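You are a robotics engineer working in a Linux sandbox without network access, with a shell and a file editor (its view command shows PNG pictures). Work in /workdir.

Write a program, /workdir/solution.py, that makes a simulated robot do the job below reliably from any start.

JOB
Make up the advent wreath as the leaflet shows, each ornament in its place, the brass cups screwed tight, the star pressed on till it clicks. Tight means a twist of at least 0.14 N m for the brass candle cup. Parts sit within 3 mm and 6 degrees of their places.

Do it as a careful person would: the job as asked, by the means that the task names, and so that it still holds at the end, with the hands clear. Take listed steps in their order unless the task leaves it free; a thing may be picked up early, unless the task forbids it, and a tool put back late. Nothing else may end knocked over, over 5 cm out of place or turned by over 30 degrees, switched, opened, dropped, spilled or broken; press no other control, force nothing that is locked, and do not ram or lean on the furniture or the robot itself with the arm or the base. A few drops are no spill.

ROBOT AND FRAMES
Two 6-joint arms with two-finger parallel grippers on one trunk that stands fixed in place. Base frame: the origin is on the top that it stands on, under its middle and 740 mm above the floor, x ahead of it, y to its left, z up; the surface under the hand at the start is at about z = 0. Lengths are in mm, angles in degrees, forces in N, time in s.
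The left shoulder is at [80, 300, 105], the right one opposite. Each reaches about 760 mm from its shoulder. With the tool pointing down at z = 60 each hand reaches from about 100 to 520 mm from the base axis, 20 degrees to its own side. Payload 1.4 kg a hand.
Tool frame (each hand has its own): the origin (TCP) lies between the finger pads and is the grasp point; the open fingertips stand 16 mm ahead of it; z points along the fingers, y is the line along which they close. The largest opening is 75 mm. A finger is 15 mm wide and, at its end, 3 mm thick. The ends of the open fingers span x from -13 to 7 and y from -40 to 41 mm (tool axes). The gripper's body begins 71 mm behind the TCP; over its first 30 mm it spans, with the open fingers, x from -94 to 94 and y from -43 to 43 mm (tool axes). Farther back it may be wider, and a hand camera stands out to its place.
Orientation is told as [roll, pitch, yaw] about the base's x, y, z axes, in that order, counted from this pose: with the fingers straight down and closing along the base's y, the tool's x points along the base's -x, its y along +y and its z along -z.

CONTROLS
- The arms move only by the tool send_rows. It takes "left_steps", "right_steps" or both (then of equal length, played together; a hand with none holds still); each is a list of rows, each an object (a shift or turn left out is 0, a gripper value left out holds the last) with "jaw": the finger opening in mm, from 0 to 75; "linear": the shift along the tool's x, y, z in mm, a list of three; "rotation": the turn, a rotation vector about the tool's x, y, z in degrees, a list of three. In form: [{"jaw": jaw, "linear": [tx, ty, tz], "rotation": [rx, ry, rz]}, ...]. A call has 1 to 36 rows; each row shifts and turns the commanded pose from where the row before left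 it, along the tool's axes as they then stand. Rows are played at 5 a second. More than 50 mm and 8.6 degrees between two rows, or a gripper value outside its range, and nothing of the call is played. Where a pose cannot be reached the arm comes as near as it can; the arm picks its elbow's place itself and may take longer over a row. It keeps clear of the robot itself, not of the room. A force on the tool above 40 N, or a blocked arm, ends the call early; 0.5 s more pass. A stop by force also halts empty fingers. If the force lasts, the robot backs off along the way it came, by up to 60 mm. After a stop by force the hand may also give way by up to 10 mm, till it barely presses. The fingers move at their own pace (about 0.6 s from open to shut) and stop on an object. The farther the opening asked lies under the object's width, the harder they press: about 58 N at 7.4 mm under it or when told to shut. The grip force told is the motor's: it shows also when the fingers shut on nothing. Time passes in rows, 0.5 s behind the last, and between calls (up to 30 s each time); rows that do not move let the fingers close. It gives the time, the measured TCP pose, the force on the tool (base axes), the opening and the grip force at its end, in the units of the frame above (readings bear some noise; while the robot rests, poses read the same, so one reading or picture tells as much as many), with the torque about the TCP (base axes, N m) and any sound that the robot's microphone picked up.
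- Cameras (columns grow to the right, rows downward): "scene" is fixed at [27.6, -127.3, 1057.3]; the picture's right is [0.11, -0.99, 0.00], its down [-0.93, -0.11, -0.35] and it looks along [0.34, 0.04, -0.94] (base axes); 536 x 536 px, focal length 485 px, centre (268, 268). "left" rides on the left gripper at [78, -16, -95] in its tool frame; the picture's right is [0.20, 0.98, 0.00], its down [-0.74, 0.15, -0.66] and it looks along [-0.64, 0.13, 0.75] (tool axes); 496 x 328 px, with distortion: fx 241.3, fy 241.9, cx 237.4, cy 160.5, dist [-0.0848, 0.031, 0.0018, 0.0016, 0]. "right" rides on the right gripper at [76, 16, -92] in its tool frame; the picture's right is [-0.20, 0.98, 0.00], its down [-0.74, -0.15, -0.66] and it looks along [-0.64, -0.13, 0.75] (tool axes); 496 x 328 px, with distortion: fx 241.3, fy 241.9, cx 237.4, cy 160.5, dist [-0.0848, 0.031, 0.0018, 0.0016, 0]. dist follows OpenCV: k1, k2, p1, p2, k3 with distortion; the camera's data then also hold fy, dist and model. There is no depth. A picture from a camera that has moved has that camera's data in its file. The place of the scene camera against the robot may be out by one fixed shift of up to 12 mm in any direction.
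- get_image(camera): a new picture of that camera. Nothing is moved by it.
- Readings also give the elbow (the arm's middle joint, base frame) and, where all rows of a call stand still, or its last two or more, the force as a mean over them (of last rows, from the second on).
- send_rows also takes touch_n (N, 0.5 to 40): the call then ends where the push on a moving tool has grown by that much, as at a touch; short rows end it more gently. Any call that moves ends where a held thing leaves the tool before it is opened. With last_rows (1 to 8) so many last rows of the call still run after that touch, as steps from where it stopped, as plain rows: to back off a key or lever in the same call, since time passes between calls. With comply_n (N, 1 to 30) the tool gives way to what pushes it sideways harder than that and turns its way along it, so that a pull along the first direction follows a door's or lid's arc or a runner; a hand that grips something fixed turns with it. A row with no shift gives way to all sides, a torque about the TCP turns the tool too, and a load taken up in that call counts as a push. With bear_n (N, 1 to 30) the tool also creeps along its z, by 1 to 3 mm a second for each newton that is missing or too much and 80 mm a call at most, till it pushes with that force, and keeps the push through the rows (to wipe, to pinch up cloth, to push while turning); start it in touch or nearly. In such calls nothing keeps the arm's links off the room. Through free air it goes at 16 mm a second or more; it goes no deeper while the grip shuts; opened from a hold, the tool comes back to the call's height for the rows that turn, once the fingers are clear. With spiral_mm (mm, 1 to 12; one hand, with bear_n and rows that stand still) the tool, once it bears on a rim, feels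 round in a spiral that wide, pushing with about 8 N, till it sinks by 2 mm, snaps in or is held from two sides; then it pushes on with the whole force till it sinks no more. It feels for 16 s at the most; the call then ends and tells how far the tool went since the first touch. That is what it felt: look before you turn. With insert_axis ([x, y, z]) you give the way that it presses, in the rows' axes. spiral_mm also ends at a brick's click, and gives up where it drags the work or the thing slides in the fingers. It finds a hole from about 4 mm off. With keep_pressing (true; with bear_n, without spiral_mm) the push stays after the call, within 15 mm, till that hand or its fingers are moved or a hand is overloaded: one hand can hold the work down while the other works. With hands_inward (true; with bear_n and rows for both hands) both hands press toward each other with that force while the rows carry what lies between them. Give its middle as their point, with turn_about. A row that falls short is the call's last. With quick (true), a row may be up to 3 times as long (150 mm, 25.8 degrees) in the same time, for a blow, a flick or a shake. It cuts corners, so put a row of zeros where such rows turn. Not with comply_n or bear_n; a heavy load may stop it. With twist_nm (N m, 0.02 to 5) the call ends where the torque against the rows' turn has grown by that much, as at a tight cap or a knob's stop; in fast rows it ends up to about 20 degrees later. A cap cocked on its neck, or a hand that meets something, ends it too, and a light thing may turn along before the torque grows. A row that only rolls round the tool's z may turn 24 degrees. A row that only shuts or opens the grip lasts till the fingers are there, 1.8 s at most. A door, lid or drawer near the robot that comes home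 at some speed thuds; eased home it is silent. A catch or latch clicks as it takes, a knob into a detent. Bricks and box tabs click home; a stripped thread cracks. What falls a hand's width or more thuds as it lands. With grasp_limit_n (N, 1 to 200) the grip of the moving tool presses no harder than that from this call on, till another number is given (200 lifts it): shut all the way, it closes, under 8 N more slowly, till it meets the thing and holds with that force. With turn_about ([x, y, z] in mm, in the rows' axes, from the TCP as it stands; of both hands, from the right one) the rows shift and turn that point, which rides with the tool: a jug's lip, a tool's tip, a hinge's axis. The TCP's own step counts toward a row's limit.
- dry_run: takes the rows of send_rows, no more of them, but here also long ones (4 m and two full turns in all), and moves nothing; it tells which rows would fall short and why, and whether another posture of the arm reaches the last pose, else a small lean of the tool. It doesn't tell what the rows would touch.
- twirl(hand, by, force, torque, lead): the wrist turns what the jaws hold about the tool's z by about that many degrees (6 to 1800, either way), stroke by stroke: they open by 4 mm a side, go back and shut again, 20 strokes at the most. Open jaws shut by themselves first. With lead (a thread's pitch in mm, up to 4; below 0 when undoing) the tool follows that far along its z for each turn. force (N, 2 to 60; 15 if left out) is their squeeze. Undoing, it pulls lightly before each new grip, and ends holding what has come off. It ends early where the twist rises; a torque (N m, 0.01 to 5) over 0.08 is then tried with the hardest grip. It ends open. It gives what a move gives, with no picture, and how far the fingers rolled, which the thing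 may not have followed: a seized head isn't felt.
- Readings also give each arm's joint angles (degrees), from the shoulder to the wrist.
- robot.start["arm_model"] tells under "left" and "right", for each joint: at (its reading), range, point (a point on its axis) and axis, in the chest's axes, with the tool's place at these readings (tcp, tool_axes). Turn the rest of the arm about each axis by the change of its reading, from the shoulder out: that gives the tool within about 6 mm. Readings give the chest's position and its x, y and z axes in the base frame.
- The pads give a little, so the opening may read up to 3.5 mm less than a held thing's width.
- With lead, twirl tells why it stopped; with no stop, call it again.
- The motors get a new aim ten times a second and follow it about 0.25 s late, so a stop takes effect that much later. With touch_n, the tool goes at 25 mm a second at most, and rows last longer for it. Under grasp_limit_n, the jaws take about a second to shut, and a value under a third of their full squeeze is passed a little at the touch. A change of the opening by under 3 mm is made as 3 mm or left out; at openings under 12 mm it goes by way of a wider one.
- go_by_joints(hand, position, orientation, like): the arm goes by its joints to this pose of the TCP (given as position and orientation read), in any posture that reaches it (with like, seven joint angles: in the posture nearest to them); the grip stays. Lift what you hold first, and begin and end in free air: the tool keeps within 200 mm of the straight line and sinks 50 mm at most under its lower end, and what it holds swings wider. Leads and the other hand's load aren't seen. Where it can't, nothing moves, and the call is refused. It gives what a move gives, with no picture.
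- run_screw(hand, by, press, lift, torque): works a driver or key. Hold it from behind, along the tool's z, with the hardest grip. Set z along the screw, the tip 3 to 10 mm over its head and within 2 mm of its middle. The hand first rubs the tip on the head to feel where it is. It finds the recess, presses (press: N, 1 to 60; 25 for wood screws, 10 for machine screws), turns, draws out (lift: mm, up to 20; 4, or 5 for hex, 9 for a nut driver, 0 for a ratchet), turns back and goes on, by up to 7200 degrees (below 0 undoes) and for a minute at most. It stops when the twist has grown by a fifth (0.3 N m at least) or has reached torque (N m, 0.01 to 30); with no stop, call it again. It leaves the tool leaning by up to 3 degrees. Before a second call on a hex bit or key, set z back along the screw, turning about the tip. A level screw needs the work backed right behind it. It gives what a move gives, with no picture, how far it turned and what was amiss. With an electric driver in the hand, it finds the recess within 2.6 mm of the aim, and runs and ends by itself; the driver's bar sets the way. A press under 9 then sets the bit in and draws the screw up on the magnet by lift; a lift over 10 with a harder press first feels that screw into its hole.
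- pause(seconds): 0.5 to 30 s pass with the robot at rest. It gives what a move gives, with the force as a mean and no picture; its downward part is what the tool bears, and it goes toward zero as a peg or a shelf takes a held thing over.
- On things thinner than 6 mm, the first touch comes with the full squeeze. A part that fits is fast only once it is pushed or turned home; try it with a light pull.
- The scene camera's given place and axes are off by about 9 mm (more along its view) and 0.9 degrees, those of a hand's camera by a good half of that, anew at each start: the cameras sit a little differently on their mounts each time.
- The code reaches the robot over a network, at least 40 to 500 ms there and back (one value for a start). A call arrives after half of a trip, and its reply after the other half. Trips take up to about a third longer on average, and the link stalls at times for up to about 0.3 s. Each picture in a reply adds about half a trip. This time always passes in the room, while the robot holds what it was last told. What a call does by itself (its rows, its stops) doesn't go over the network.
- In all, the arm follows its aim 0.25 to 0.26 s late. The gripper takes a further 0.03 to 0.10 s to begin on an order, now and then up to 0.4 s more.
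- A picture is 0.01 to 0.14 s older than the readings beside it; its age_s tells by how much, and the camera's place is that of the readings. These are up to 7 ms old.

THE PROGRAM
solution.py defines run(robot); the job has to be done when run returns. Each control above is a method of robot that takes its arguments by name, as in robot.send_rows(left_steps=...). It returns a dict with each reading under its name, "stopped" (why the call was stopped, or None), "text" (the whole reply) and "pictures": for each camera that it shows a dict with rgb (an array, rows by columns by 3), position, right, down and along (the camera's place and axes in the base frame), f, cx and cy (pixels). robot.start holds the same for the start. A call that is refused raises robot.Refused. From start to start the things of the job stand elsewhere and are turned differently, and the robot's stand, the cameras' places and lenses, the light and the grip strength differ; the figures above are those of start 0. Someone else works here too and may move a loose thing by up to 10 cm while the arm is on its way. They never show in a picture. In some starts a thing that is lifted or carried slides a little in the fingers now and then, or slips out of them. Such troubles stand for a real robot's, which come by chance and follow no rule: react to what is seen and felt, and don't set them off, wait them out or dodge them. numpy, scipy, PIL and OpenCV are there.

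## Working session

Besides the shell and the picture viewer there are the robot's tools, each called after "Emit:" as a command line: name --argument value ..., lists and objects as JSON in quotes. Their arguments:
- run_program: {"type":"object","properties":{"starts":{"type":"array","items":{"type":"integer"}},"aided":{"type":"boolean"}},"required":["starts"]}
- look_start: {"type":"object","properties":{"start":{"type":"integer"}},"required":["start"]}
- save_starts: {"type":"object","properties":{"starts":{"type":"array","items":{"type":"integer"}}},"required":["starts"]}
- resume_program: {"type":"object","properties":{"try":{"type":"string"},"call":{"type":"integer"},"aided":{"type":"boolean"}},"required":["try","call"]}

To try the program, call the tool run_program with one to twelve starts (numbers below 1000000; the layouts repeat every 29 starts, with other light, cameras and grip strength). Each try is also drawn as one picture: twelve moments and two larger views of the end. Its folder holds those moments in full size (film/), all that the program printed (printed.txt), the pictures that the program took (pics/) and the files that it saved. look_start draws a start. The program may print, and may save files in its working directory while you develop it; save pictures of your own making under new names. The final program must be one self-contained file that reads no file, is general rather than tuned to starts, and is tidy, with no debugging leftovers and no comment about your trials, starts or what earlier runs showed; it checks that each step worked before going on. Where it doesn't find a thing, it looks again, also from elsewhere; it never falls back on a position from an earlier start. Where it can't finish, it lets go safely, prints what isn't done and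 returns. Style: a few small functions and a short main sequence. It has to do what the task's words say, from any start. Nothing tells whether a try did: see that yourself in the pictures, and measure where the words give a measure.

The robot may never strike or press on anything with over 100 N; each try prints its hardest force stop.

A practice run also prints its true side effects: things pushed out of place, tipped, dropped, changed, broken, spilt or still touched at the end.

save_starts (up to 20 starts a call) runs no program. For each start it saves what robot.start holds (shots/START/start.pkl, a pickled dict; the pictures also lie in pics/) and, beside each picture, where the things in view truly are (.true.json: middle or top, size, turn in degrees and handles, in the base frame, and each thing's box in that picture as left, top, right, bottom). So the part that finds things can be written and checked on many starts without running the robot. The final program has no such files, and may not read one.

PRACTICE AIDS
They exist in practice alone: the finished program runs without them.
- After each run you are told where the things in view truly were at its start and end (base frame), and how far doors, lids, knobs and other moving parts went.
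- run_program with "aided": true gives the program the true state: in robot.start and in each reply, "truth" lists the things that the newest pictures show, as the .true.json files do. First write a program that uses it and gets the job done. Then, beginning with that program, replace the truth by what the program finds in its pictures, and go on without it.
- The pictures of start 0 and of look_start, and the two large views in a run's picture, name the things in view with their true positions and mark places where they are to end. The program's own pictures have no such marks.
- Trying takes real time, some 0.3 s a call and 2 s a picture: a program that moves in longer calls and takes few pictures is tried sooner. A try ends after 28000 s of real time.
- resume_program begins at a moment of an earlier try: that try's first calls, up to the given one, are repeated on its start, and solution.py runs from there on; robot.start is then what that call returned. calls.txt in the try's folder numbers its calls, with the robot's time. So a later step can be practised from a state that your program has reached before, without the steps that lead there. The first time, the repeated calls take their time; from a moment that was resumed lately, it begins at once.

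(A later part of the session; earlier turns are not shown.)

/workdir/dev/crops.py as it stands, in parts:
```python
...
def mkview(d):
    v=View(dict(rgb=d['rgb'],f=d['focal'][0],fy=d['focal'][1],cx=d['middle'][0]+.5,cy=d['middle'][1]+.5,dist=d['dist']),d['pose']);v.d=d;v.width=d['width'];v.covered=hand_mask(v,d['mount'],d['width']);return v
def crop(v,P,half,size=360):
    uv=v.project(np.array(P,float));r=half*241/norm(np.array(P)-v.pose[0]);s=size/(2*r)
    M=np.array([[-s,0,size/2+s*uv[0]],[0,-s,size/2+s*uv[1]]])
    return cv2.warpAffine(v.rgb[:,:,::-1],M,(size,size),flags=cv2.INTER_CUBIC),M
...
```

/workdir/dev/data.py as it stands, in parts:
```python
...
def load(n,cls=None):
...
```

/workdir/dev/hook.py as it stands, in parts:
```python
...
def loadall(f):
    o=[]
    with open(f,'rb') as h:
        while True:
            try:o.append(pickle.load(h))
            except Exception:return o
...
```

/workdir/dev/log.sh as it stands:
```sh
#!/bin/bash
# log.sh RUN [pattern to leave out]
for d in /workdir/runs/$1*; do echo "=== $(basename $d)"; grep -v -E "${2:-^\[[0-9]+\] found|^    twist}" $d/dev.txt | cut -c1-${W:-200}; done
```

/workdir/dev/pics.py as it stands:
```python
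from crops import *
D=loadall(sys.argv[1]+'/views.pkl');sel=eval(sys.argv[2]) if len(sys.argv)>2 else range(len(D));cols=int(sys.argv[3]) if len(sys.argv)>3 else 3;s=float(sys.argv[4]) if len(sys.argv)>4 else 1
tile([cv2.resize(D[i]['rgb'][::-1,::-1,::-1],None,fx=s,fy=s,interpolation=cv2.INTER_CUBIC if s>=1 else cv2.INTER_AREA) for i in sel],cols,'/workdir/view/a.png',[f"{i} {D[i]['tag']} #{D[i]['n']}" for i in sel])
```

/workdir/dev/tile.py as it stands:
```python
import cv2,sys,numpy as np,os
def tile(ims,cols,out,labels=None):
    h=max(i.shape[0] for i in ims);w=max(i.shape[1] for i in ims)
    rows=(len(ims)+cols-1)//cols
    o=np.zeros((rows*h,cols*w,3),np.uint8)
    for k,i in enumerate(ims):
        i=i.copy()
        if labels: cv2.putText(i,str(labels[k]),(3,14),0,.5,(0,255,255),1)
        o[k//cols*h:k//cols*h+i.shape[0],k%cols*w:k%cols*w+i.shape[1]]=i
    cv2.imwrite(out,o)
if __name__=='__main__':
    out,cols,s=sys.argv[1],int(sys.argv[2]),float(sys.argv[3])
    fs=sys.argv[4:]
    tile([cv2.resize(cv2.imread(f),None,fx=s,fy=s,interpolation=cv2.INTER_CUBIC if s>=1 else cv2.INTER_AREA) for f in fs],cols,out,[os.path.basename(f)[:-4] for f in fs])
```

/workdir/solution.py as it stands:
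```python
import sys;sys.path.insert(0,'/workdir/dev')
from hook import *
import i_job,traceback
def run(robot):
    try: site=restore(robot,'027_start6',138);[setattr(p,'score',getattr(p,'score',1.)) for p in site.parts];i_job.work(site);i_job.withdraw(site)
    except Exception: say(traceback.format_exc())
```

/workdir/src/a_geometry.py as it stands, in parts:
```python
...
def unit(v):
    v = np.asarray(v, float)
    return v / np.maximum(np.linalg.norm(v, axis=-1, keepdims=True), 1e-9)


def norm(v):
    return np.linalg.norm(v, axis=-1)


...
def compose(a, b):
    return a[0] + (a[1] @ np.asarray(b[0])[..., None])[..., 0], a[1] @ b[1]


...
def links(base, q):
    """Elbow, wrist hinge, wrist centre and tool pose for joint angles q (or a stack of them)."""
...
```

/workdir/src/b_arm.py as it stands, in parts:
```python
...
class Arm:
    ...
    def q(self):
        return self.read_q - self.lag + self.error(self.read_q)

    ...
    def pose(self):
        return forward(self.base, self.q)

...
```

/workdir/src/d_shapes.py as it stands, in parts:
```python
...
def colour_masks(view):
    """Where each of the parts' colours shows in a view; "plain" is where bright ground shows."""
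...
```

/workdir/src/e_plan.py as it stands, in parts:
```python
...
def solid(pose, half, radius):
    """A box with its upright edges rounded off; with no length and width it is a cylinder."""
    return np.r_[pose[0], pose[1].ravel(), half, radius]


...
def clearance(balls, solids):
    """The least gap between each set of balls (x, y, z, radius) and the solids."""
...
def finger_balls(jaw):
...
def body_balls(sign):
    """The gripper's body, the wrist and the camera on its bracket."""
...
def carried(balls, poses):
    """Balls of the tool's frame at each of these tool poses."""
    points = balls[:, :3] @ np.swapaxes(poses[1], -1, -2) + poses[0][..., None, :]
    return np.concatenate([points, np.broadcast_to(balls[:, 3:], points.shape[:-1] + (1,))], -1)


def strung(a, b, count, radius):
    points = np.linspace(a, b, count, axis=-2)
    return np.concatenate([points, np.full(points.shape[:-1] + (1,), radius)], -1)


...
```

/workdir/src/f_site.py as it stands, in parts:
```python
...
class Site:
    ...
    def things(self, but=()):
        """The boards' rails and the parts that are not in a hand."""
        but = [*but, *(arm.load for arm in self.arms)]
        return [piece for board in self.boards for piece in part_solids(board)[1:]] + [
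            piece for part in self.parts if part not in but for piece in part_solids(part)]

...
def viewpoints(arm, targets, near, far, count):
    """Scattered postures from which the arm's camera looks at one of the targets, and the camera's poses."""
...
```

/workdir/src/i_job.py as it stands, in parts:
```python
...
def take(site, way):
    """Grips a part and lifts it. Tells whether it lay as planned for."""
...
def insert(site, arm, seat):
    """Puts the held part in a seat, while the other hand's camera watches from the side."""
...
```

View /workdir/runs/029_start6/film.png

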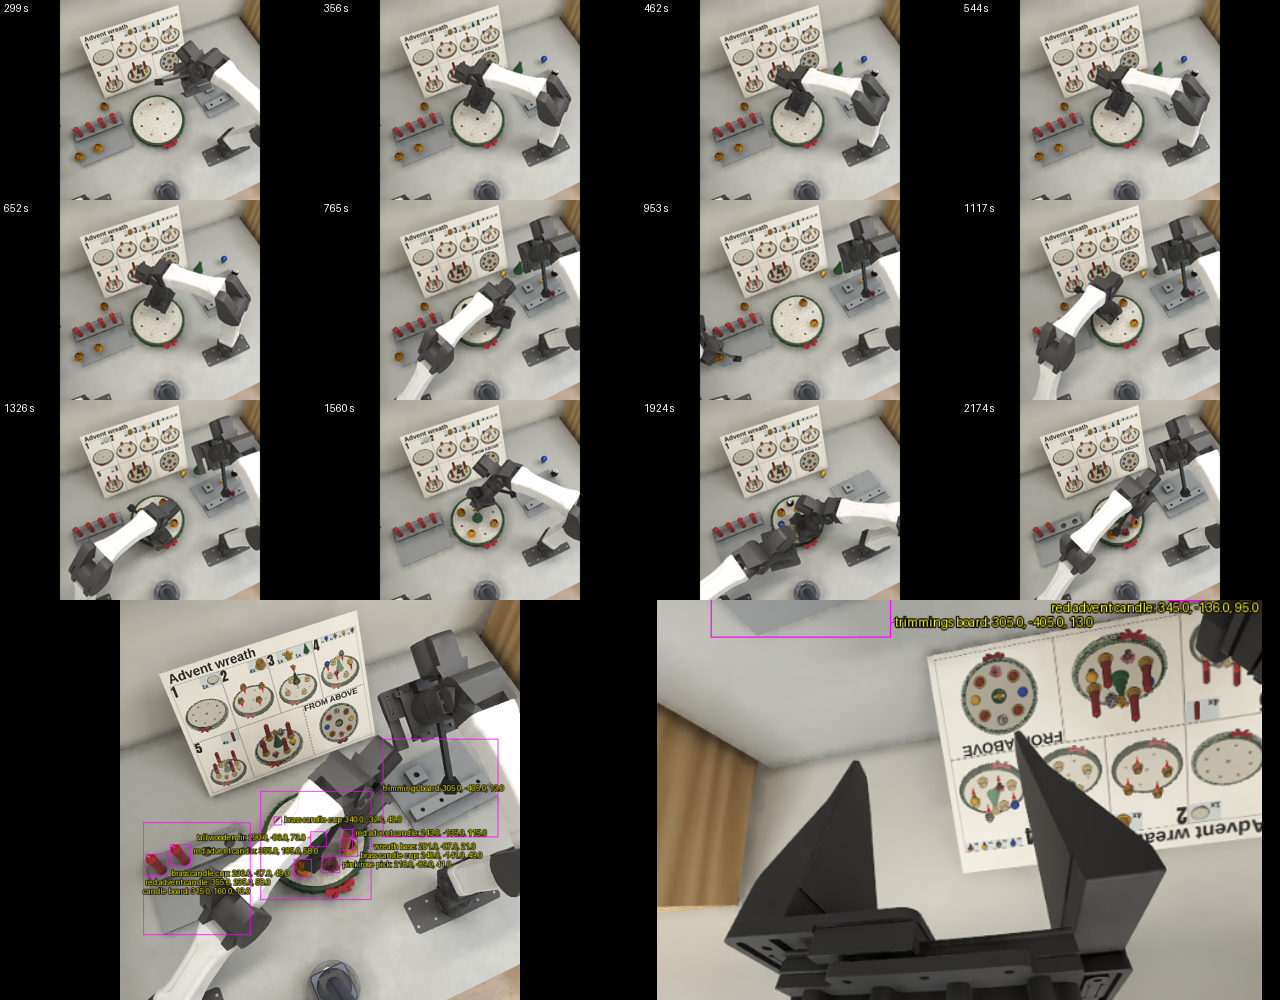

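```bash
cd /workdir; dev/log.sh 029 '^\[[0-9]+\] found' | cut -c1-200 | tail -n +151; ls -la --time-style=full-iso runs/029_start6 | head -30
```

```text
[636]   held [ 1.13  0.56 -3.22] 1.2 0.92 28.6 | err [ 8. -4.  1.] tilt 2 foot 14.0 yaw 17.0
checkpoint 671 clock 1723.3 cpu 66
[671] take blue right [ 140.94 -533.23    3.49] 72 grip 0 spare 16 lean 48
[673]   seen [-0.47  0.38  0.23] 72 0.9 0.9 | err [ 4. -1.  1.] tilt 73 foot -14.0 yaw 42.0
[678]   held [ 2.63 -1.15  0.25] 1.3 0.94 29.0 | err [ 3. -2.  1.] tilt 73 foot 19.0 yaw 43.0
[679] insert blue 2 right [ 66.14   3.13 115.37  33.05  42.03  52.61] watched True
[682]   obs [ 2.03  2.37 35.34] tilt 0.7 held [ 1.01 -0.08 -1.37] fix [0.66 0.03 0.73] [0.13 0.87 0.25] [2, 2] like 0.53 | err [-0. -0. -0.] tilt 1 foot 52.0 yaw 18.0
[689]   obs [-0.01  3.4  17.34] tilt 1.3 held [ 0.6   0.27 -0.78] fix [ 1.15 -0.75  0.08] [ 0.56  0.06 -0.37] [0, 1] like 0.52 | err [-1. -0. -0.] tilt 2 foot 33.0 yaw 19.0
[692]   obs [ 1.1   3.76 32.68] tilt 0.3 held [-0.54 -0.3   0.63] fix [ 0.92 -0.87  0.38] [0.56 0.79 0.07] [2, 2] like 0.53 | err [-1.  0.  0.] tilt 2 foot 49.0 yaw 19.0
[699]   obs [-0.07 -0.27 15.44] tilt 2.1 held [ 0.75  0.33 -0.99] fix [ 0.68 -0.45  0.13] [ 0.93 -0.29 -0.62] [0, 1] like 0.52 | err [-1. -0. -0.] tilt 2 foot 32.0 yaw 19.0
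[703]   obs [-0.92  0.39 -0.04] tilt 3.9 held [ 0.48  0.08 -0.75] fix [ 0.31 -0.23  0.08] [ 1.17 -0.82 -0.96] [0, 1] like 0.60 | err [-1. -0. -1.] tilt 2 foot 16.0 yaw 19.0
[708]   confirm blue [-0.03  0.3  -0.58] tilt 0.7 fix [0.99 0.54 1.02] [1.1  0.33 0.06] [1, 1] like 0.88 | err [-2. -0. -0.] tilt 0 foot 17.0 yaw 19.0
checkpoint 709 clock 1799.1 cpu 72
[710] take cone right [ 352.86 -496.64    9.79] 0 grip 0 spare 19 lean 18
[712]   seen [ 1.08 -0.09  0.81] 0 0.71 0.7 | err [ 5. -0.  3.] tilt 0 foot 8.0 yaw -42.0
[717]   held [-2.81 -0.74  1.09] 3.8 0.79 29.7 | err [ 9. -1.  0.] tilt 8 foot 43.0 yaw -54.0
[718] insert cone 0 right [ 36.04  22.06  84.39  66.79 -13.23 -56.56] watched True
[721]   obs [ 0.77  0.38 36.93] tilt 1.7 held [ 1.14  0.09 -2.34] fix [-0.24  0.67 -0.38] [-0.33 -0.21 -0.24] [2, 1] like 0.73 | err [-1.  5.  1.] tilt 6 foot 50.0 yaw 61.0
[728]   obs [ 0.95  0.17 10.25] tilt 0.5 held [ 0.91 -0.37 -0.35] fix [-0.02  0.38  1.13] [-0.22 -0.01 -0.14] [1, 0] like 0.71 | err [-1.  5. -0.] tilt 7 foot 24.0 yaw 60.0
[732]   obs [0.99 1.03 6.9 ] tilt 0.8 held [-0.11  0.02  0.35] fix [ 0.13 -0.12  0.67] [ 0.    0.73 -0.05] [0, 0] like 0.69 | err [-1.  5. -1.] tilt 7 foot 21.0 yaw 60.0
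[736]   obs [0.95 1.   4.85] tilt 1.1 held [1.05 0.17 0.99] fix [ 0.   -0.57 -0.23] [ 0.15  0.94 -0.04] [0, 0] like 0.69 | err [-1.  5. -2.] tilt 6 foot 21.0 yaw 60.0
[740]   obs [ -0.83   6.4  -10.22] tilt 0.3 held [ 0.28 -0.05  0.33] fix [-0.4  -3.24  0.41] [ 0.18  1.01 -0.25] [0, 0] like 0.59 | err [ -1.   8. -10.] tilt 0 foot 16.0 yaw 58.0
[745]   confirm cone [-0.26 -1.41 -2.07] tilt 1.4 fix [ 0.42 -0.04  1.44] [-0.02  0.24 -0.98] [1, 0] like 0.55 | err [-1. -1. -2.] tilt 0 foot 17.0 yaw 58.0
checkpoint 746 clock 1864.7 cpu 75
[747] take rose right [ 266.62 -429.64    7.93] 0 grip 0 spare 16 lean 30
[749]   seen [-0.44 -3.32 -0.58] 0 0.86 0.88 | err [ 3. -3. -1.] tilt 0 foot 8.0 yaw -85.0
[754]   held [-5.9   0.22 -2.15] 1.2 0.84 35.6 | err [ 5. -3. -0.] tilt 0 foot 44.0 yaw -84.0
[755] insert rose 4 right [ 46.12 -14.14 126.53  46.72 -21.49 -44.09] watched True
[758]   obs [ 2.62 -0.66 35.34] tilt 1.1 held [ 2.36  0.6  -4.51] fix [ 0.61 -0.78  0.34] [ 0.22 -0.17  0.16] [1, 1] like 0.60 | err [-2. -3.  0.] tilt 1 foot 51.0 yaw 76.0
[765]   obs [ 1.89  1.89 17.45] tilt 2.4 held [ 1.17  2.79 -1.65] fix [ 0.02  0.45 -0.02] [ 0.5  -0.42  0.79] [0, 0] like 0.63 | err [-2. -2.  0.] tilt 5 foot 32.0 yaw 78.0
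[768]   obs [ 2.53  0.53 32.25] tilt 3.8 held [ 1.37  0.28 -1.87] fix [-0.37 -0.12  1.12] [ 0.74 -0.6   0.66] [1, 1] like 0.58 | err [-2. -2.  0.] tilt 5 foot 47.0 yaw 78.0
[772]   obs [ 0.18  0.75 12.28] tilt 1.2 held [-0.93  0.02  1.1 ] fix [-0.05  0.53  0.26] [ 1.01 -0.81  0.77] [0, 0] like 0.70 | err [-3. -2.  0.] tilt 2 foot 28.0 yaw 77.0
[776]   obs [ 0.17  3.15 -0.15] tilt 2.3 held [-1.55 -0.24  1.46] fix [ 0.3   0.46 -0.14] [ 1.1  -0.79  0.86] [0, 1] like 0.69 | err [-3. -0. -0.] tilt 3 foot 16.0 yaw 77.0
[781]   confirm rose [-0.15  0.35 -1.7 ] tilt 1.6 fix [-0.78  1.11  0.87] [ 1.19 -0.85  1.04] [0, 0] like 0.92 | err [-2. -1. -2.] tilt 0 foot 17.0 yaw 78.0
checkpoint 782 clock 1931.4 cpu 80
[783] take gold right [ 445.02 -277.88    0.71] 0 grip 0 spare 16 lean 42
[785]   seen [ 1.28  0.68 -0.06] 0 0.97 1.0 | err [3. 2. 1.] tilt 0 foot 0.0 yaw 136.0
[790]   held [-0.45 -1.96 -0.1 ] 2.3 0.96 28.8 | err [5. 3. 0.] tilt 1 foot 35.0 yaw 136.0
[791] insert gold 6 right [ 12.95   0.31 116.4   65.72 -44.11 -90.56] watched True
[794]   obs [ 0.31  0.23 30.15] tilt 4.0 held [ 0.72  0.34 -2.2 ] fix [ 0.34 -1.16  1.  ] [0.07 0.17 0.59] [1, 1] like 0.79 | err [ 0. -0. -1.] tilt 2 foot 46.0 yaw -146.0
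[800]   obs [ 0.3  -0.33 11.87] tilt 1.5 held [ 0.28  0.21 -0.05] fix [ 0.45 -0.84  0.81] [0.25 0.55 0.17] [0, 0] like 0.81 | err [ 0. -0. -1.] tilt 2 foot 28.0 yaw -147.0
[804]   obs [-0.27  3.48  0.  ] tilt 3.3 held [-2.83 -0.14  2.21] fix [-0.36 -0.66  0.44] [-0.01  0.64  0.33] [0, 0] like 0.90 | err [ 0.  2. -1.] tilt 2 foot 16.0 yaw -147.0
[809]   confirm gold [-0.14  0.38 -0.49] tilt 0.9 fix [-0.57  0.06  1.35] [0.41 0.56 0.07] [0, 0] like 0.96 | err [ 0. -0. -0.] tilt 0 foot 17.0 yaw -147.0
checkpoint 810 clock 1983.2 cpu 83
[811] take candle right [348.9   89.49   8.71] 0 grip 0 spare 19 lean 24
[813]   seen [ 1.    1.15 -0.54] 0 0.93 1.0 | err [-2.  2.  0.] tilt 0 foot 8.0 yaw -90.0
[818]   held [0.51 0.15 0.28] 0.5 0.87 20.0 | err [-2.  1.  2.] tilt 0 foot 53.0 yaw -90.0
[819] insert candle 7 right [29.92  0.42 97.92 58.88 -1.39 -2.4 ] watched True
[822]   obs [-1.47 -4.16 29.87] tilt 1.2 held [ 0.34 -0.5   0.06] fix [0.78 0.59 0.04] [-0.25 -0.31 -0.57] [0, 0] like 0.90 | err [-0.  1.  1.] tilt 1 foot 74.0 yaw -127.0
[827]   obs [ 0.61  0.57 14.32] tilt 0.4 held [-0.63 -0.21 -0.01] fix [0.42 0.53 0.42] [-1.06 -0.6  -1.46] [0, 0] like 0.91 | err [1. 1. 1.] tilt 1 foot 58.0 yaw -126.0
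[831]   obs [0.21 0.34 1.02] tilt 1.0 held [-0.06  0.06  0.09] fix [ 0.34  0.32 -0.56] [-0.57 -0.33 -1.57] [0, 0] like 0.89 | err [0. 1. 1.] tilt 1 foot 45.0 yaw -126.0
[836]   confirm candle [-0.29 -0.18  0.73] tilt 0.2 fix [0.05 0.07 0.47] [ 0.47  0.46 -0.86] [0, 0] like 0.85 | err [-1.  0.  1.] tilt 0 foot 45.0 yaw -126.0
checkpoint 837 clock 2040.5 cpu 88
[838] take candle left [348.54 139.43   8.9 ] 0 grip 0 spare 19 lean 24
[840]   seen [ 0.8  -1.47 -0.99] 0 0.91 1.0 | err [-2. -1. -0.] tilt 0 foot 8.0 yaw -90.0
[845]   held [ 6.25 -0.51  0.55] 3.9 0.82 19.6 | err [-4.  2. 11.] tilt 0 foot 34.0 yaw -93.0
[846] insert candle 5 left [-68.03  29.6   59.49  62.69   0.06  -0.58] watched True
   # 847 right f [1.0, 1.1, 1.5] t [-0.04, -0.08, -0.08] w 75.0 {'right hand out of reach, approached as far as the arm can': "row 6 (row 6: the arm can't take that pose from
[847] TROUBLE ('candle', 5) the right arm did not arrive: out of reach
checkpoint 853 clock 2078.4 cpu 92
[854] insert candle 5 left [-67.8   29.29  60.52  62.29   1.06  -0.74] watched False
[855]   obs [  3.03 -10.65  29.28] tilt 10.4 held [-11.07   1.28   6.92] fix [ 1.43 -0.65 -0.12] [0] like 0.83 | err [ 1. -1.  9.] tilt 4 foot 63.0 yaw -102.0
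[859] TROUBLE ('candle', 5) the left arm cannot reach there
[865] put down candle [376.12 367.16   0.  ] 0
[866]   held [10.71 -1.06  2.48] 5.6 0.88 19.6 | err [-6.  1.  4.] tilt 8 foot 6.0 yaw -26.0
checkpoint 886 clock 2144.0 cpu 94
[886] take candle left [368.18 364.45   1.81] 0 grip 0 spare 19 lean 24
[888]   seen [ 1.46  1.13 -0.85] 0 0.87 0.88 | err [-4.  2.  1.] tilt 0 foot 0.0 yaw -26.0
[893]   held [-1.69  0.13 -1.39] 0.2 0.92 20.0 | err [-4.  2.  2.] tilt 0 foot 41.0 yaw -26.0
[894] insert candle 5 left [-67.75  34.36  52.33  69.44   0.96  -0.5 ] watched False
[895]   obs [ 1.78 -7.33 32.55] tilt 7.0 held [-8.08  1.14  2.49] fix [ 2.58  0.78 -0.2 ] [0] like 0.95 | err [ 2. -4.  1.] tilt 0 foot 76.0 yaw -139.0
[900]   obs [ 4.99  2.21 19.14] tilt 0.6 held [-0.22 -0.06  0.08] fix [-1.7  -0.74  1.33] [0] like 0.96 | err [ 2. -4. -1.] tilt 6 foot 63.0 yaw -138.0
[900] TROUBLE ('candle', 5) the left arm cannot reach there
Traceback (most recent call last):
  File "solution.py", line 5, in run
    try: site=restore(robot,'027_start6',138);[setattr(p,'score',getattr(p,'score',1.)) for p in site.parts];i_job.work(site);i_job.withdraw(site)
                                                                                                             ~~~~~~~~~~^^^^^^
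  File "/workdir/src/i_job.py", line 371, in work
    do_step(site, *todo[0])
    ~~~~~~~^^^^^^^^^^^^^^^^
  File "/workdir/src/i_job.py", line 331, in do_step
    put_in(site, kind, seat)
    ~~~~~~^^^^^^^^^^^^^^^^^^
  File "/workdir/src/i_job.py", line 187, in put_in
    return insert(site, holders[0], seat)
  File "/workdir/src/i_job.py", line 157, in insert
    left = find_mouth(site, arm, watched, goal)
  File "/workdir/src/i_job.py", line 142, in find_mouth
    rise(arm, 14)
    ~~~~^^^^^^^^^
  File "/workdir/src/i_job.py", line 19, in rise
    arm.move(shifted(arm.pose, by * UP), free=False)
    ~~~~~~~~^^^^^^^^^^^^^^^^^^^^^^^^^^^^^^^^^^^^^^^^
  File "/workdir/src/b_arm.py", line 152, in move
    raise Trouble(f"the {self.side} arm cannot reach there")
a_geometry.Trouble: the left arm cannot reach there

total 109928
drwxr-xr-x  4 agent agent     4096 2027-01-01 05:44:59.666915346 +0000 .
drwxr-xr-x 44 agent agent     4096 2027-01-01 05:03:16.406823854 +0000 ..
-rw-r--r--  1 agent agent  3033095 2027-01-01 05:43:40.922912468 +0000 calls.pkl
-rw-r--r--  1 agent agent    20131 1970-01-01 00:00:00.000000000 +0000 calls.txt
-rw-r--r--  1 agent agent    26332 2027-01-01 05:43:41.106912474 +0000 dev.txt
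drwxr-xr-x  2 agent agent     4096 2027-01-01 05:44:59.618915344 +0000 film
-rw-r--r--  1 agent agent  1169280 1970-01-01 00:00:00.000000000 +0000 film.png
drwxr-xr-x  2 agent agent    16384 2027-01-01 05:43:40.920561374 +0000 pics
-rw-r--r--  1 agent agent        0 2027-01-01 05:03:16.715859028 +0000 printed.txt
-rw-r--r--  1 agent agent  1360312 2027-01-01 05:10:14.958836088 +0000 site253.pkl
-rw-r--r--  1 agent agent  1360543 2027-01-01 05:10:37.976065426 +0000 site263.pkl
-rw-r--r--  1 agent agent  1360890 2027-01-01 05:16:36.581834032 +0000 site371.pkl
-rw-r--r--  1 agent agent  1360891 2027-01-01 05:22:04.363724444 +0000 site460.pkl
-rw-r--r--  1 agent agent  1360892 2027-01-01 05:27:40.850402398 +0000 site536.pkl
-rw-r--r--  1 agent agent  1360921 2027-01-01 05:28:49.029479925 +0000 site565.pkl
-rw-r--r--  1 agent agent  1360939 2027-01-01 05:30:34.835125098 +0000 site607.pkl
-rw-r--r--  1 agent agent  1360741 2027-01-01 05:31:27.420493454 +0000 site624.pkl
-rw-r--r--  1 agent agent  1360503 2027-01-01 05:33:25.721785442 +0000 site671.pkl
-rw-r--r--  1 agent agent  1360921 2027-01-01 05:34:58.312996364 +0000 site709.pkl
-rw-r--r--  1 agent agent  1360929 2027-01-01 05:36:40.075049668 +0000 site746.pkl
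-rw-r--r--  1 agent agent  1360930 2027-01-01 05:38:18.613981635 +0000 site782.pkl
-rw-r--r--  1 agent agent  1360924 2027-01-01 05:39:24.389634844 +0000 site810.pkl
-rw-r--r--  1 agent agent  1360918 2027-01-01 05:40:43.429351023 +0000 site837.pkl
-rw-r--r--  1 agent agent  1360396 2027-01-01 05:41:28.062554863 +0000 site853.pkl
-rw-r--r--  1 agent agent  1360704 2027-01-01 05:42:58.699990010 +0000 site886.pkl
-rw-r--r--  1 agent agent      300 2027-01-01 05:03:16.414666125 +0000 solution.py
-rw-r--r--  1 agent agent 86447024 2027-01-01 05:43:40.926912468 +0000 views.pkl
```

```bash
cd /workdir; for d in runs/026_* runs/027_*; do echo $d $(stat -c %y $d/solution.py | cut -c12-19) $(stat -c %y $d/calls.pkl | cut -c12-19) $(stat -c %y $d/film | cut -c12-19) $(tail -1 $d/calls.txt | cut -c1-60); done; df -h /workdir | tail -1; du -sh runs; nproc; free -g | head -2; head -c 600 runs/029_start6/calls.txt
```

```text
runs/026_start0 01:32:16 01:35:14 01:35:22 75 133.8 s send_rows
runs/026_start1 01:32:21 01:35:29 01:35:37 78 149.4 s send_rows
runs/026_start14 01:33:04 01:35:47 01:35:53 74 127.5 s send_rows
runs/026_start17 01:32:21 01:35:32 01:35:39 79 158.8 s send_rows
runs/026_start2 01:31:40 01:34:27 01:34:37 74 126.0 s send_rows
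runs/026_start23 01:31:40 01:34:31 01:34:40 75 137.9 s send_rows
runs/026_start24 01:31:41 01:34:50 01:34:59 81 148.6 s send_rows
runs/026_start25 01:31:41 01:34:36 01:34:44 74 138.8 s send_rows
runs/026_start5 01:33:04 01:35:39 01:35:47 74 126.5 s send_rows
runs/026_start6 01:32:19 01:35:33 01:35:41 78 156.8 s send_rows
runs/027_start1 03:10:26 03:16:04 03:16:30 156 353.8 s send_rows
runs/027_start6 03:10:26 03:15:57 03:16:19 155 344.7 s send_rows
/dev/vda        252G  2.6G   79G   4% /
1.1G	runs
2
               total        used        free      shared  buff/cache   available
Mem:               3           0           3           0           0           3
1 2.4 s send_rows
2 5.7 s send_rows
3 8.2 s send_rows
4 8.5 s get_image
5 13.4 s send_rows
6 13.7 s get_image
7 16.0 s send_rows
8 16.3 s get_image
9 18.6 s send_rows
10 19.2 s get_image
11 22.2 s send_rows
12 22.6 s get_image
13 25.2 s send_rows
14 25.6 s get_image
15 29.1 s send_rows
16 29.4 s get_image
17 32.0 s send_rows
18 32.4 s get_image
19 35.2 s send_rows
20 35.6 s get_image
21 38.2 s send_rows
22 38.5 s get_image
23 44.8 s send_rows
24 47.2 s send_rows
25 47.6 s get_image
26 52.1 s send_rows
27 52.5 s get_image
28 55.3 s send_rows
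29 55.7 s get_image
30 58.0 s send_rows
31 58.4 s get
```

```bash
cd /workdir; python - <<'E'
import sys;sys.path.insert(0,'dev')
from hook import *
C=loadall('runs/029_start6/calls.pkl')
for n,name,k,r in C:
    if n in (617,621,847):
        print(n,{a:b for a,b in r.items() if 'out of reach' in a or a in('left_joint angles','right_joint angles','left_position','right_position')})
D=loadall('runs/029_start6/views.pkl')
print([(i,d['n']) for i,d in enumerate(D)])
E
```

```text
617 {'left_position': [320.6, 133.6, 174.7], 'left_joint angles': [24.9, -3.2, 0.0, 97.5, 73.4, 61.2, -91.0], 'left hand out of reach, approached as far as the arm can': 'row 20 (row 20: the arm would meet the other arm; short by 6.0 mm and 3.0 degrees)', 'right_position': [287.5, -6.0, 100.0], 'right_joint angles': [56.7, 13.2, 0.0, 95.6, 56.9, 112.8, 61.0]}
621 {'left_position': [322.4, 133.8, 230.1], 'left_joint angles': [24.5, 1.3, 0.0, 79.9, 87.4, 60.9, -92.2], 'left hand out of reach, approached as far as the arm can': 'row 8 (row 8: joint 4 at its end (1 is at the shoulder); short by 7.0 mm and 0.0 degrees)', 'right_position': [287.6, -6.3, 99.5], 'right_joint angles': [56.7, 13.2, 0.0, 95.7, 56.9, 112.8, 61.0]}
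847 {'left_position': [232.5, -148.2, 175.2], 'left_joint angles': [68.5, 29.0, 0.0, 59.5, 59.8, 89.6, 3.2], 'right_position': [195.5, -311.9, 358.6], 'right_joint angles': [-16.0, -47.5, 0.0, 88.8, 76.2, 79.2, -6.5], 'right hand out of reach, approached as far as the arm can': "row 6 (row 6: the arm can't take that pose from this posture; short by 6.0 mm and 1.0 degrees)"}
[(0, 140), (1, 145), (2, 148), (3, 149), (4, 154), (5, 155), (6, 159), (7, 160), (8, 163), (9, 215), (10, 225), (11, 227), (12, 229), (13, 231), (14, 233), (15, 235), (16, 237), (17, 240), (18, 242), (19, 244), (20, 246), (21, 248), (22, 250), (23, 252), (24, 255), (25, 263), (26, 266), (27, 271), (28, 273), (29, 279), (30, 281), (31, 287), (32, 289), (33, 295), (34, 299), (35, 301), (36, 371), (37, 374), (38, 379), (39, 382), (40, 383), (41, 389), (42, 390), (43, 392), (44, 393), (45, 399), (46, 400), (47, 404), (48, 405), (49, 408), (50, 460), (51, 463), (52, 468), (53, 470), (54, 476), (55, 480), (56, 482), (57, 536), (58, 539), (59, 544), (60, 547), (61, 548), (62, 554), (63, 555), (64, 558), (65, 559), (66, 563), (67, 564), (68, 568), (69, 573), (70, 576), (71, 577), (72, 583), (73, 584), (74, 587), (75, 588), (76, 592), (77, 593), (78, 596), (79, 607), (80, 610), (81, 615), (82, 627), (83, 628), (84, 636), (85, 643), (86, 645), (87, 647), (88, 649), (89, 651), (90, 653), (91, 655), (92, 658), (93, 660), (94, 662), (95, 664), (96, 666), (97, 668), (98, 670), (99, 673), (100, 678), (101, 681), (102, 682), (103, 688), (104, 689), (105, 691), (106, 692), (107, 698), (108, 699), (109, 702), (110, 703), (111, 707), (112, 708), (113, 712), (114, 717), (115, 720), (116, 721), (117, 727), (118, 728), (119, 731), (120, 732), (121, 735), (122, 736), (123, 739), (124, 740), (125, 744), (126, 745), (127, 749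), (128, 754), (129, 757), (130, 758), (131, 764), (132, 765), (133, 767), (134, 768), (135, 771), (136, 772), (137, 775), (138, 776), (139, 780), (140, 781), (141, 785), (142, 790), (143, 793), (144, 794), (145, 799), (146, 800), (147, 803), (148, 804), (149, 808), (150, 809), (151, 813), (152, 818), (153, 821), (154, 822), (155, 826), (156, 827), (157, 830), (158, 831), (159, 835), (160, 836), (161, 840), (162, 845), (163, 855), (164, 866), (165, 873), (166, 875), (167, 877), (168, 879), (169, 881), (170, 883), (171, 885), (172, 888), (173, 893), (174, 895), (175, 900)]
```

```bash
cd /workdir; python dev/pics.py runs/029_start6 "[80,81,101,102,162,163,173,174,175]" 3 1
```

```text
(no output)
```

View /workdir/view/a.png

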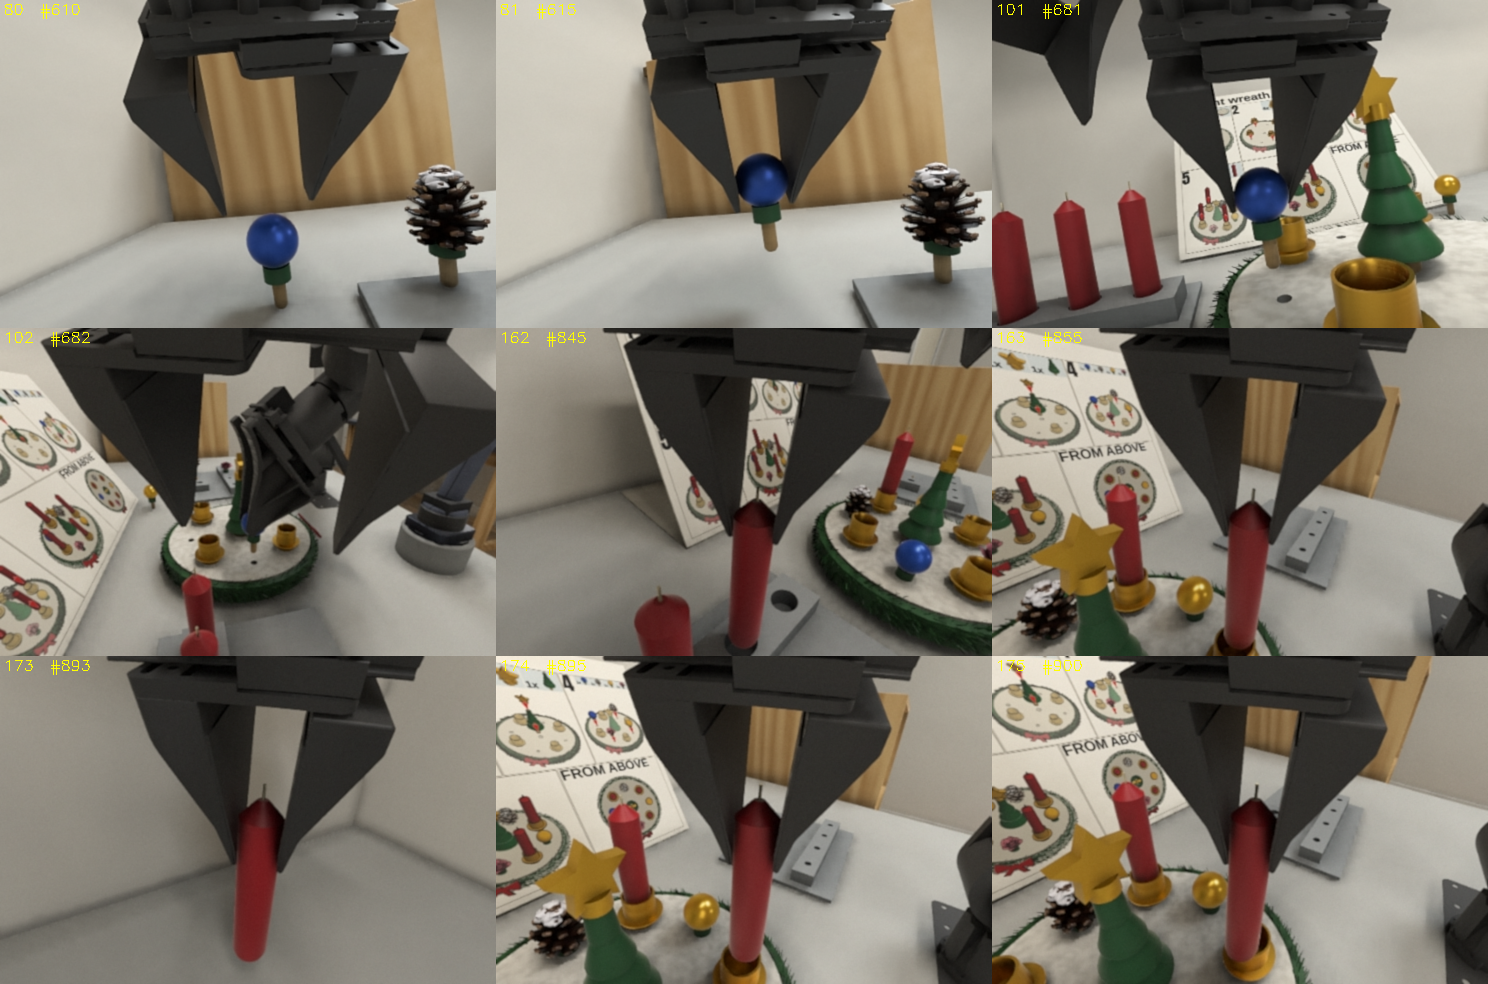

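```bash
cd /workdir; cat > /tmp/a.py <<'E'
import sys;sys.path.insert(0,'dev')
from crops import *
from h_grasp import *
D=loadall('runs/029_start6/views.pkl')
print([t for t in D[114]['truth'] if 'cone' in t['name']])
ims=[]
for i,kind,name in [(81,'blue','blue'),(101,'blue','blue'),(114,'cone','cone'),(116,'cone','cone'),(115,'cone','cone'),(128,'rose','rose'),(130,'rose','rose'),(129,'rose','rose'),(174,'candle','red'),(69,'star','star'),(59,'fir','fir'),(142,'gold','gold b')]:
    v=mkview(D[i]);ts=[t for t in D[i]['truth'] if name in t['name']];t=max(ts,key=lambda t:t['centre'][2]) if kind!='candle' else min(ts,key=lambda t:norm(t['centre']-D[i]['tool'][0]))
    c=np.array(t['centre'],float);h=max(t['size'])*.7
    ims.append(crop(v,c,h,250)[0])
    m=colour_masks(v);o=np.zeros_like(v.rgb)
    for k,col in dict(plain=(90,90,90),wood=(200,170,120),gold=(255,200,0),red=(255,0,0),pink=(255,120,200),blue=(0,0,255),green=(0,200,0),cone=(120,60,0)).items(): o[m[k]]=col
    o[v.covered>0]=o[v.covered>0]//2+np.array([0,60,60],np.uint8)
    v.rgb=o;ims.append(crop(v,c,h,250)[0])
tile(ims,6,'/workdir/view/a.png',[str(i) for i in range(len(ims))])
E
python /tmp/a.py
```

```text
[{'name': 'pine cone pick', 'centre': [348.0, -496.0, 77.0], 'size': [35.0, 35.0, 62.0], 'yaw': -54.0, 'tilt': 8, 'foot_top_z': [43.0, 110.0]}]
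```

View /workdir/view/a.png

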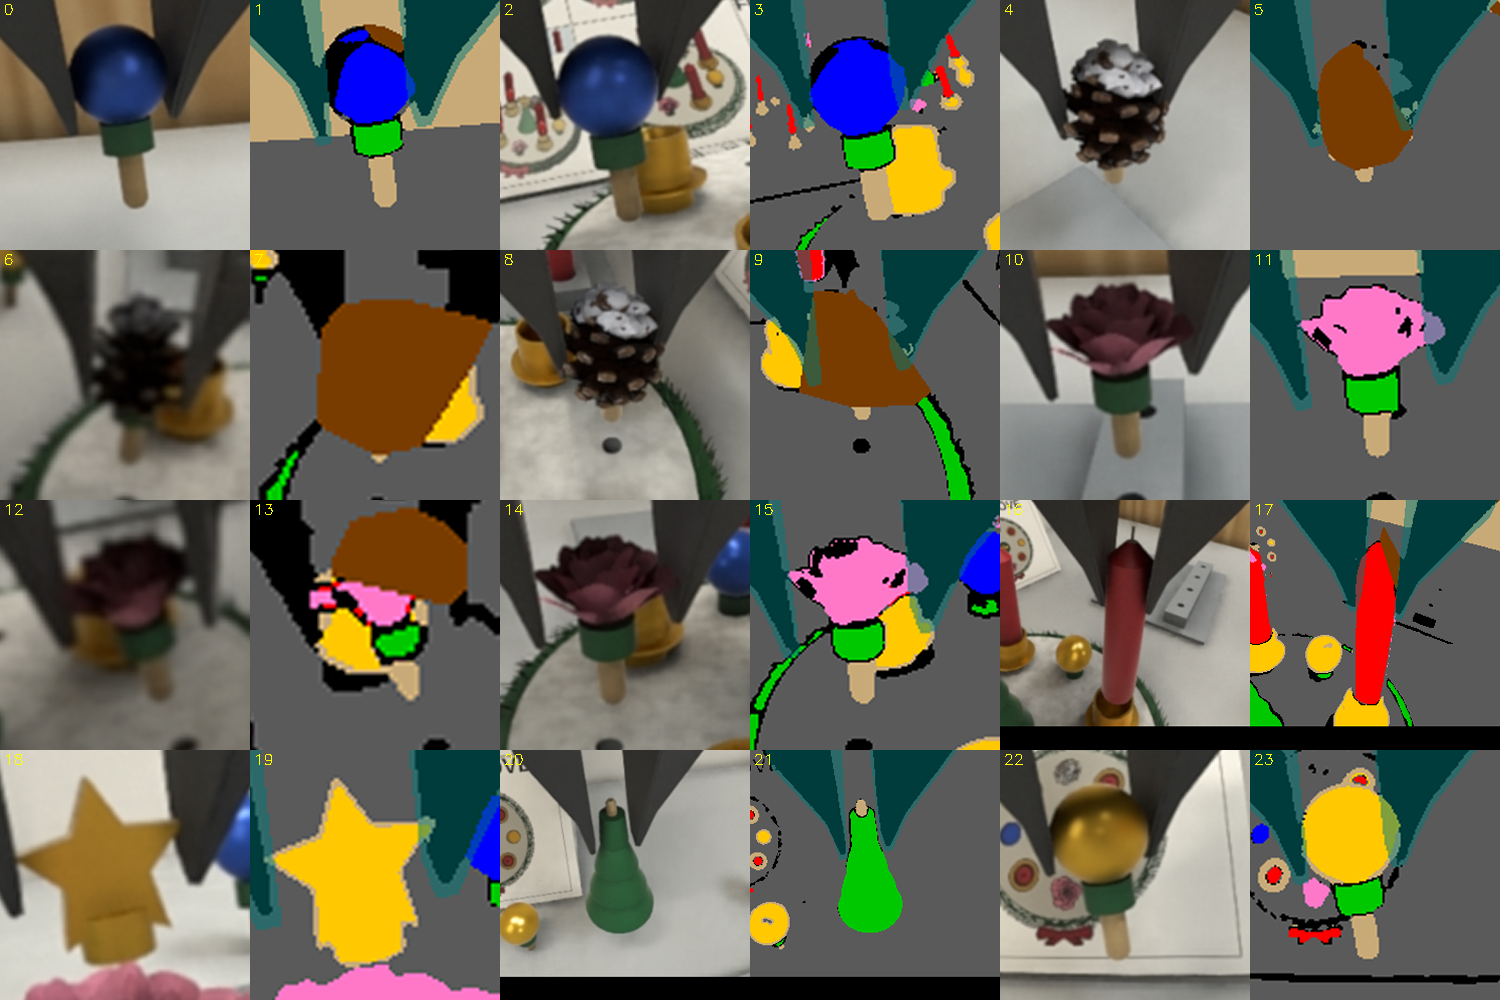

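```bash
cd /workdir; cat > /tmp/a.py <<'E'
import sys;sys.path.insert(0,'dev')
from crops import *
from h_grasp import *
D=loadall('runs/029_start6/views.pkl')
for i,name in [(81,'blue'),(174,'red')]:
    v=mkview(D[i]);m=colour_masks(v);k=m[name]&ndimage.binary_opening(m[name]);lab,n=ndimage.label(k);big=lab==np.bincount(lab.ravel())[1:].argmax()+1
    r,c=np.argwhere(big).mean(0).astype(int);print(v.balance*255)
    top=np.argwhere(big)[:,0].max();ct=int(np.argwhere(big)[np.argwhere(big)[:,0]>top-3][:,1].mean())
    print('up',[tuple(int(x) for x in v.rgb[y,ct]) for y in range(top-12,top+8,1)])
    rr=top-14;cs=np.flatnonzero(big[rr]);print('across',[tuple(int(x) for x in v.rgb[rr,x]) for x in range(cs.min()-10,cs.max()+14,2)])
E
python /tmp/a.py
```

```text
[0.8  0.81 0.85]
up [(36, 57, 112), (36, 55, 110), (35, 54, 107), (34, 53, 104), (32, 49, 98), (30, 46, 92), (28, 44, 87), (26, 42, 82), (23, 37, 75), (18, 31, 66), (12, 25, 57), (8, 20, 50), (5, 17, 46), (5, 16, 44), (7, 17, 43), (8, 18, 43), (9, 19, 42), (12, 20, 42), (16, 22, 44), (23, 26, 45)]
across [(21, 20, 22), (17, 17, 20), (12, 14, 21), (6, 10, 23), (7, 13, 32), (12, 22, 48), (15, 29, 63), (21, 37, 77), (24, 42, 89), (30, 50, 102), (40, 63, 125), (53, 79, 151), (55, 82, 157), (50, 76, 145), (39, 62, 121), (34, 54, 107), (32, 50, 99), (31, 49, 96), (29, 47, 93), (28, 45, 88), (25, 41, 81), (19, 32, 67), (12, 24, 52), (6, 14, 38), (3, 8, 26), (1, 5, 19), (2, 4, 15), (3, 4, 13), (5, 6, 8)]
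[0.89 0.92 0.99]
up [(66, 23, 23), (65, 22, 22), (63, 21, 21), (62, 20, 20), (60, 19, 19), (58, 17, 18), (59, 18, 19), (56, 17, 17), (54, 15, 15), (52, 14, 13), (51, 14, 13), (48, 17, 15), (49, 26, 22), (47, 31, 26), (44, 34, 29), (78, 72, 66), (131, 128, 120), (163, 160, 152), (172, 168, 158), (172, 168, 158)]
across [(23, 15, 15), (16, 2, 2), (20, 2, 2), (25, 3, 3), (30, 3, 2), (35, 5, 5), (42, 7, 7), (50, 13, 13), (60, 19, 19), (69, 25, 24), (71, 26, 25), (70, 23, 22), (68, 19, 19), (65, 15, 16), (63, 15, 16), (56, 12, 12), (47, 6, 7), (42, 6, 6), (35, 3, 5), (29, 2, 2), (27, 6, 5), (29, 18, 15), (31, 24, 23), (32, 26, 24), (36, 30, 28)]
```

```bash
cd /workdir; cat > /tmp/a.py <<'E'
import sys;sys.path.insert(0,'dev')
from crops import *
from i_job import *
s=pickle.load(open('runs/029_start6/site624.pkl','rb'))
C=loadall('runs/029_start6/calls.pkl')
def balls(a,q):
    e,h,w,t=links(a.base,q)
    return dict(fing=carried(finger_balls(a.width),t),body=carried(body_balls(a.sign),t),fore=strung(e,h,7,50),wr=strung(h,w,2,42),up=strung(a.root,e,7,38))
rows=[]
for n,name,k,r in C:
    if name=='get_image': continue
    for a in s.arms: a.take(r)
    L,R=[balls(a,a.q) for a in s.arms]
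    d={(i,j):(norm(L[i][:,None,:3]-R[j][:,:3])-L[i][:,None,3]-R[j][:,3]).min() for i in L for j in R}
    k=min(d,key=d.get);rows.append((d[k],n,k,norm(s.arms[0].pose[0]-s.arms[1].pose[0])))
    if n==617: print(sorted((round(v),k) for k,v in d.items())[:5]);print([a.pose for a in s.arms]); print(s.gap(s.arms[0],75)(s.arms[0].q[None]))
seen=set()
for r in sorted(rows):
    if r[1]//12 not in seen: print(np.round(r[0]),r[1:]);seen.add(r[1]//12)
    if len(seen)>12:break
E
python /tmp/a.py
```

```text
[(71, ('body', 'wr')), (71, ('fing', 'body')), (77, ('body', 'body')), (91, ('fing', 'fing')), (92, ('body', 'fore'))]
[(array([315.39, 141.28, 170.22]), array([[ 0.49,  0.87, -0.06],
       [ 0.75, -0.46, -0.48],
       [-0.44,  0.2 , -0.87]])), (array([280.17,  -5.05,  97.41]), array([[-0.9 ,  0.11,  0.43],
       [ 0.11,  0.99, -0.01],
       [-0.43,  0.04, -0.9 ]]))]
[30.66]
49.0 (858, ('body', 'fing'), np.float64(191.94149090475676))
55.0 (562, ('fing', 'body'), np.float64(179.3455635406052))
58.0 (156, ('body', 'fore'), np.float64(203.0081952048453))
58.0 (153, ('body', 'fore'), np.float64(203.26543814414373))
58.0 (549, ('fing', 'body'), np.float64(181.86228390712816))
60.0 (398, ('fore', 'body'), np.float64(176.61138295888247))
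61.0 (395, ('fore', 'body'), np.float64(174.78272505715202))
62.0 (896, ('body', 'body'), np.float64(209.1190519859982))
63.0 (631, ('fing', 'body'), np.float64(152.74101463981623))
66.0 (381, ('body', 'fing'), np.float64(170.22929347557223))
68.0 (591, ('body', 'body'), np.float64(154.8290352572888))
70.0 (766, ('fing', 'body'), np.float64(169.33699408427185))
70.0 (738, ('body', 'fore'), np.float64(222.84241665391528))
```

```bash
cd /workdir; cat > /tmp/a.py <<'E'
import sys;sys.path.insert(0,'dev')
from crops import *
from i_job import *
C={n:r for n,name,k,r in loadall('runs/029_start6/calls.pkl') if name!='get_image'}
for cp,n,seat in((263,272,5),(460,469,3),(886,894,5)):
    site=pickle.load(open(f'runs/029_start6/site{cp}.pkl','rb'))
    for a in site.arms: a.take(C[n])
    arm=site.arms[1];worker=site.arms[0];point=put(site.wreath,SEATS[seat])+12*UP*(1 if cp<800 else 3)
    postures, cameras = viewpoints(arm, point[None], 170, 420, 6000)
    sights, own = cameras[0] - point, compose(worker.pose, worker.mount)[0] - point
    beams = strung(point + 30 * unit(sights), cameras[0], 25, 0)
    hand = carried(np.vstack([finger_balls(worker.width), body_balls(worker.sign)]), worker.pose)
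    t=clearance(beams,np.array(site.things()))>8;h=clearance(beams,np.array([solid((at[:3], LEVEL), (0, 0, at[3]), at[3]) for at in hand[::2]]))>8
    g=site.gap(arm,75)(postures)
    print(len(postures),t.sum(),h.sum(),(g>25).sum(),(t&h).sum(),(t&h&(g>25)).sum(),(t&h&(g>10)).sum())
    ok=t&h&(g>25);w=norm(np.cross(unit(sights), unit(own)))
    for i in np.flatnonzero(ok)[np.argsort(-(w-norm(sights)/500)[ok])][:4]: print('  ',postures[i].round(),norm(sights[i]).round(),unit(sights[i]),w[i].round(2),g[i])
E
python /tmp/a.py
```

```text
1527 1527 670 1 670 1 12
   [ 79. -58. 127.  82.  22.  58.] 318.0 [-0.79 -0.32  0.52] 0.94 26.054580688476562
1888 1888 846 86 846 61 100
   [  8. -21. 121.  77. -43. -75.] 316.0 [-0.11 -0.91  0.4 ] 1.0 29.585145950317383
   [   5.  -12.  118.   79.  -45. -104.] 310.0 [ 0.12 -0.93  0.34] 0.98 26.484140396118164
   [  3. -21. 124.  79. -46. -76.] 320.0 [-0.15 -0.92  0.36] 1.0 37.07199478149414
   [  9. -25. 122.  77. -40. -89.] 321.0 [-0.03 -0.91  0.41] 1.0 29.706043243408203
1100 1100 978 2 978 2 10
   [ 77. -65. 136.  72.  26.  49.] 273.0 [-0.85 -0.36  0.37] 0.93 26.742107391357422
   [ 85. -58. 132.  77.  31.  52.] 279.0 [-0.84 -0.37  0.4 ] 0.93 26.16930389404297
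```

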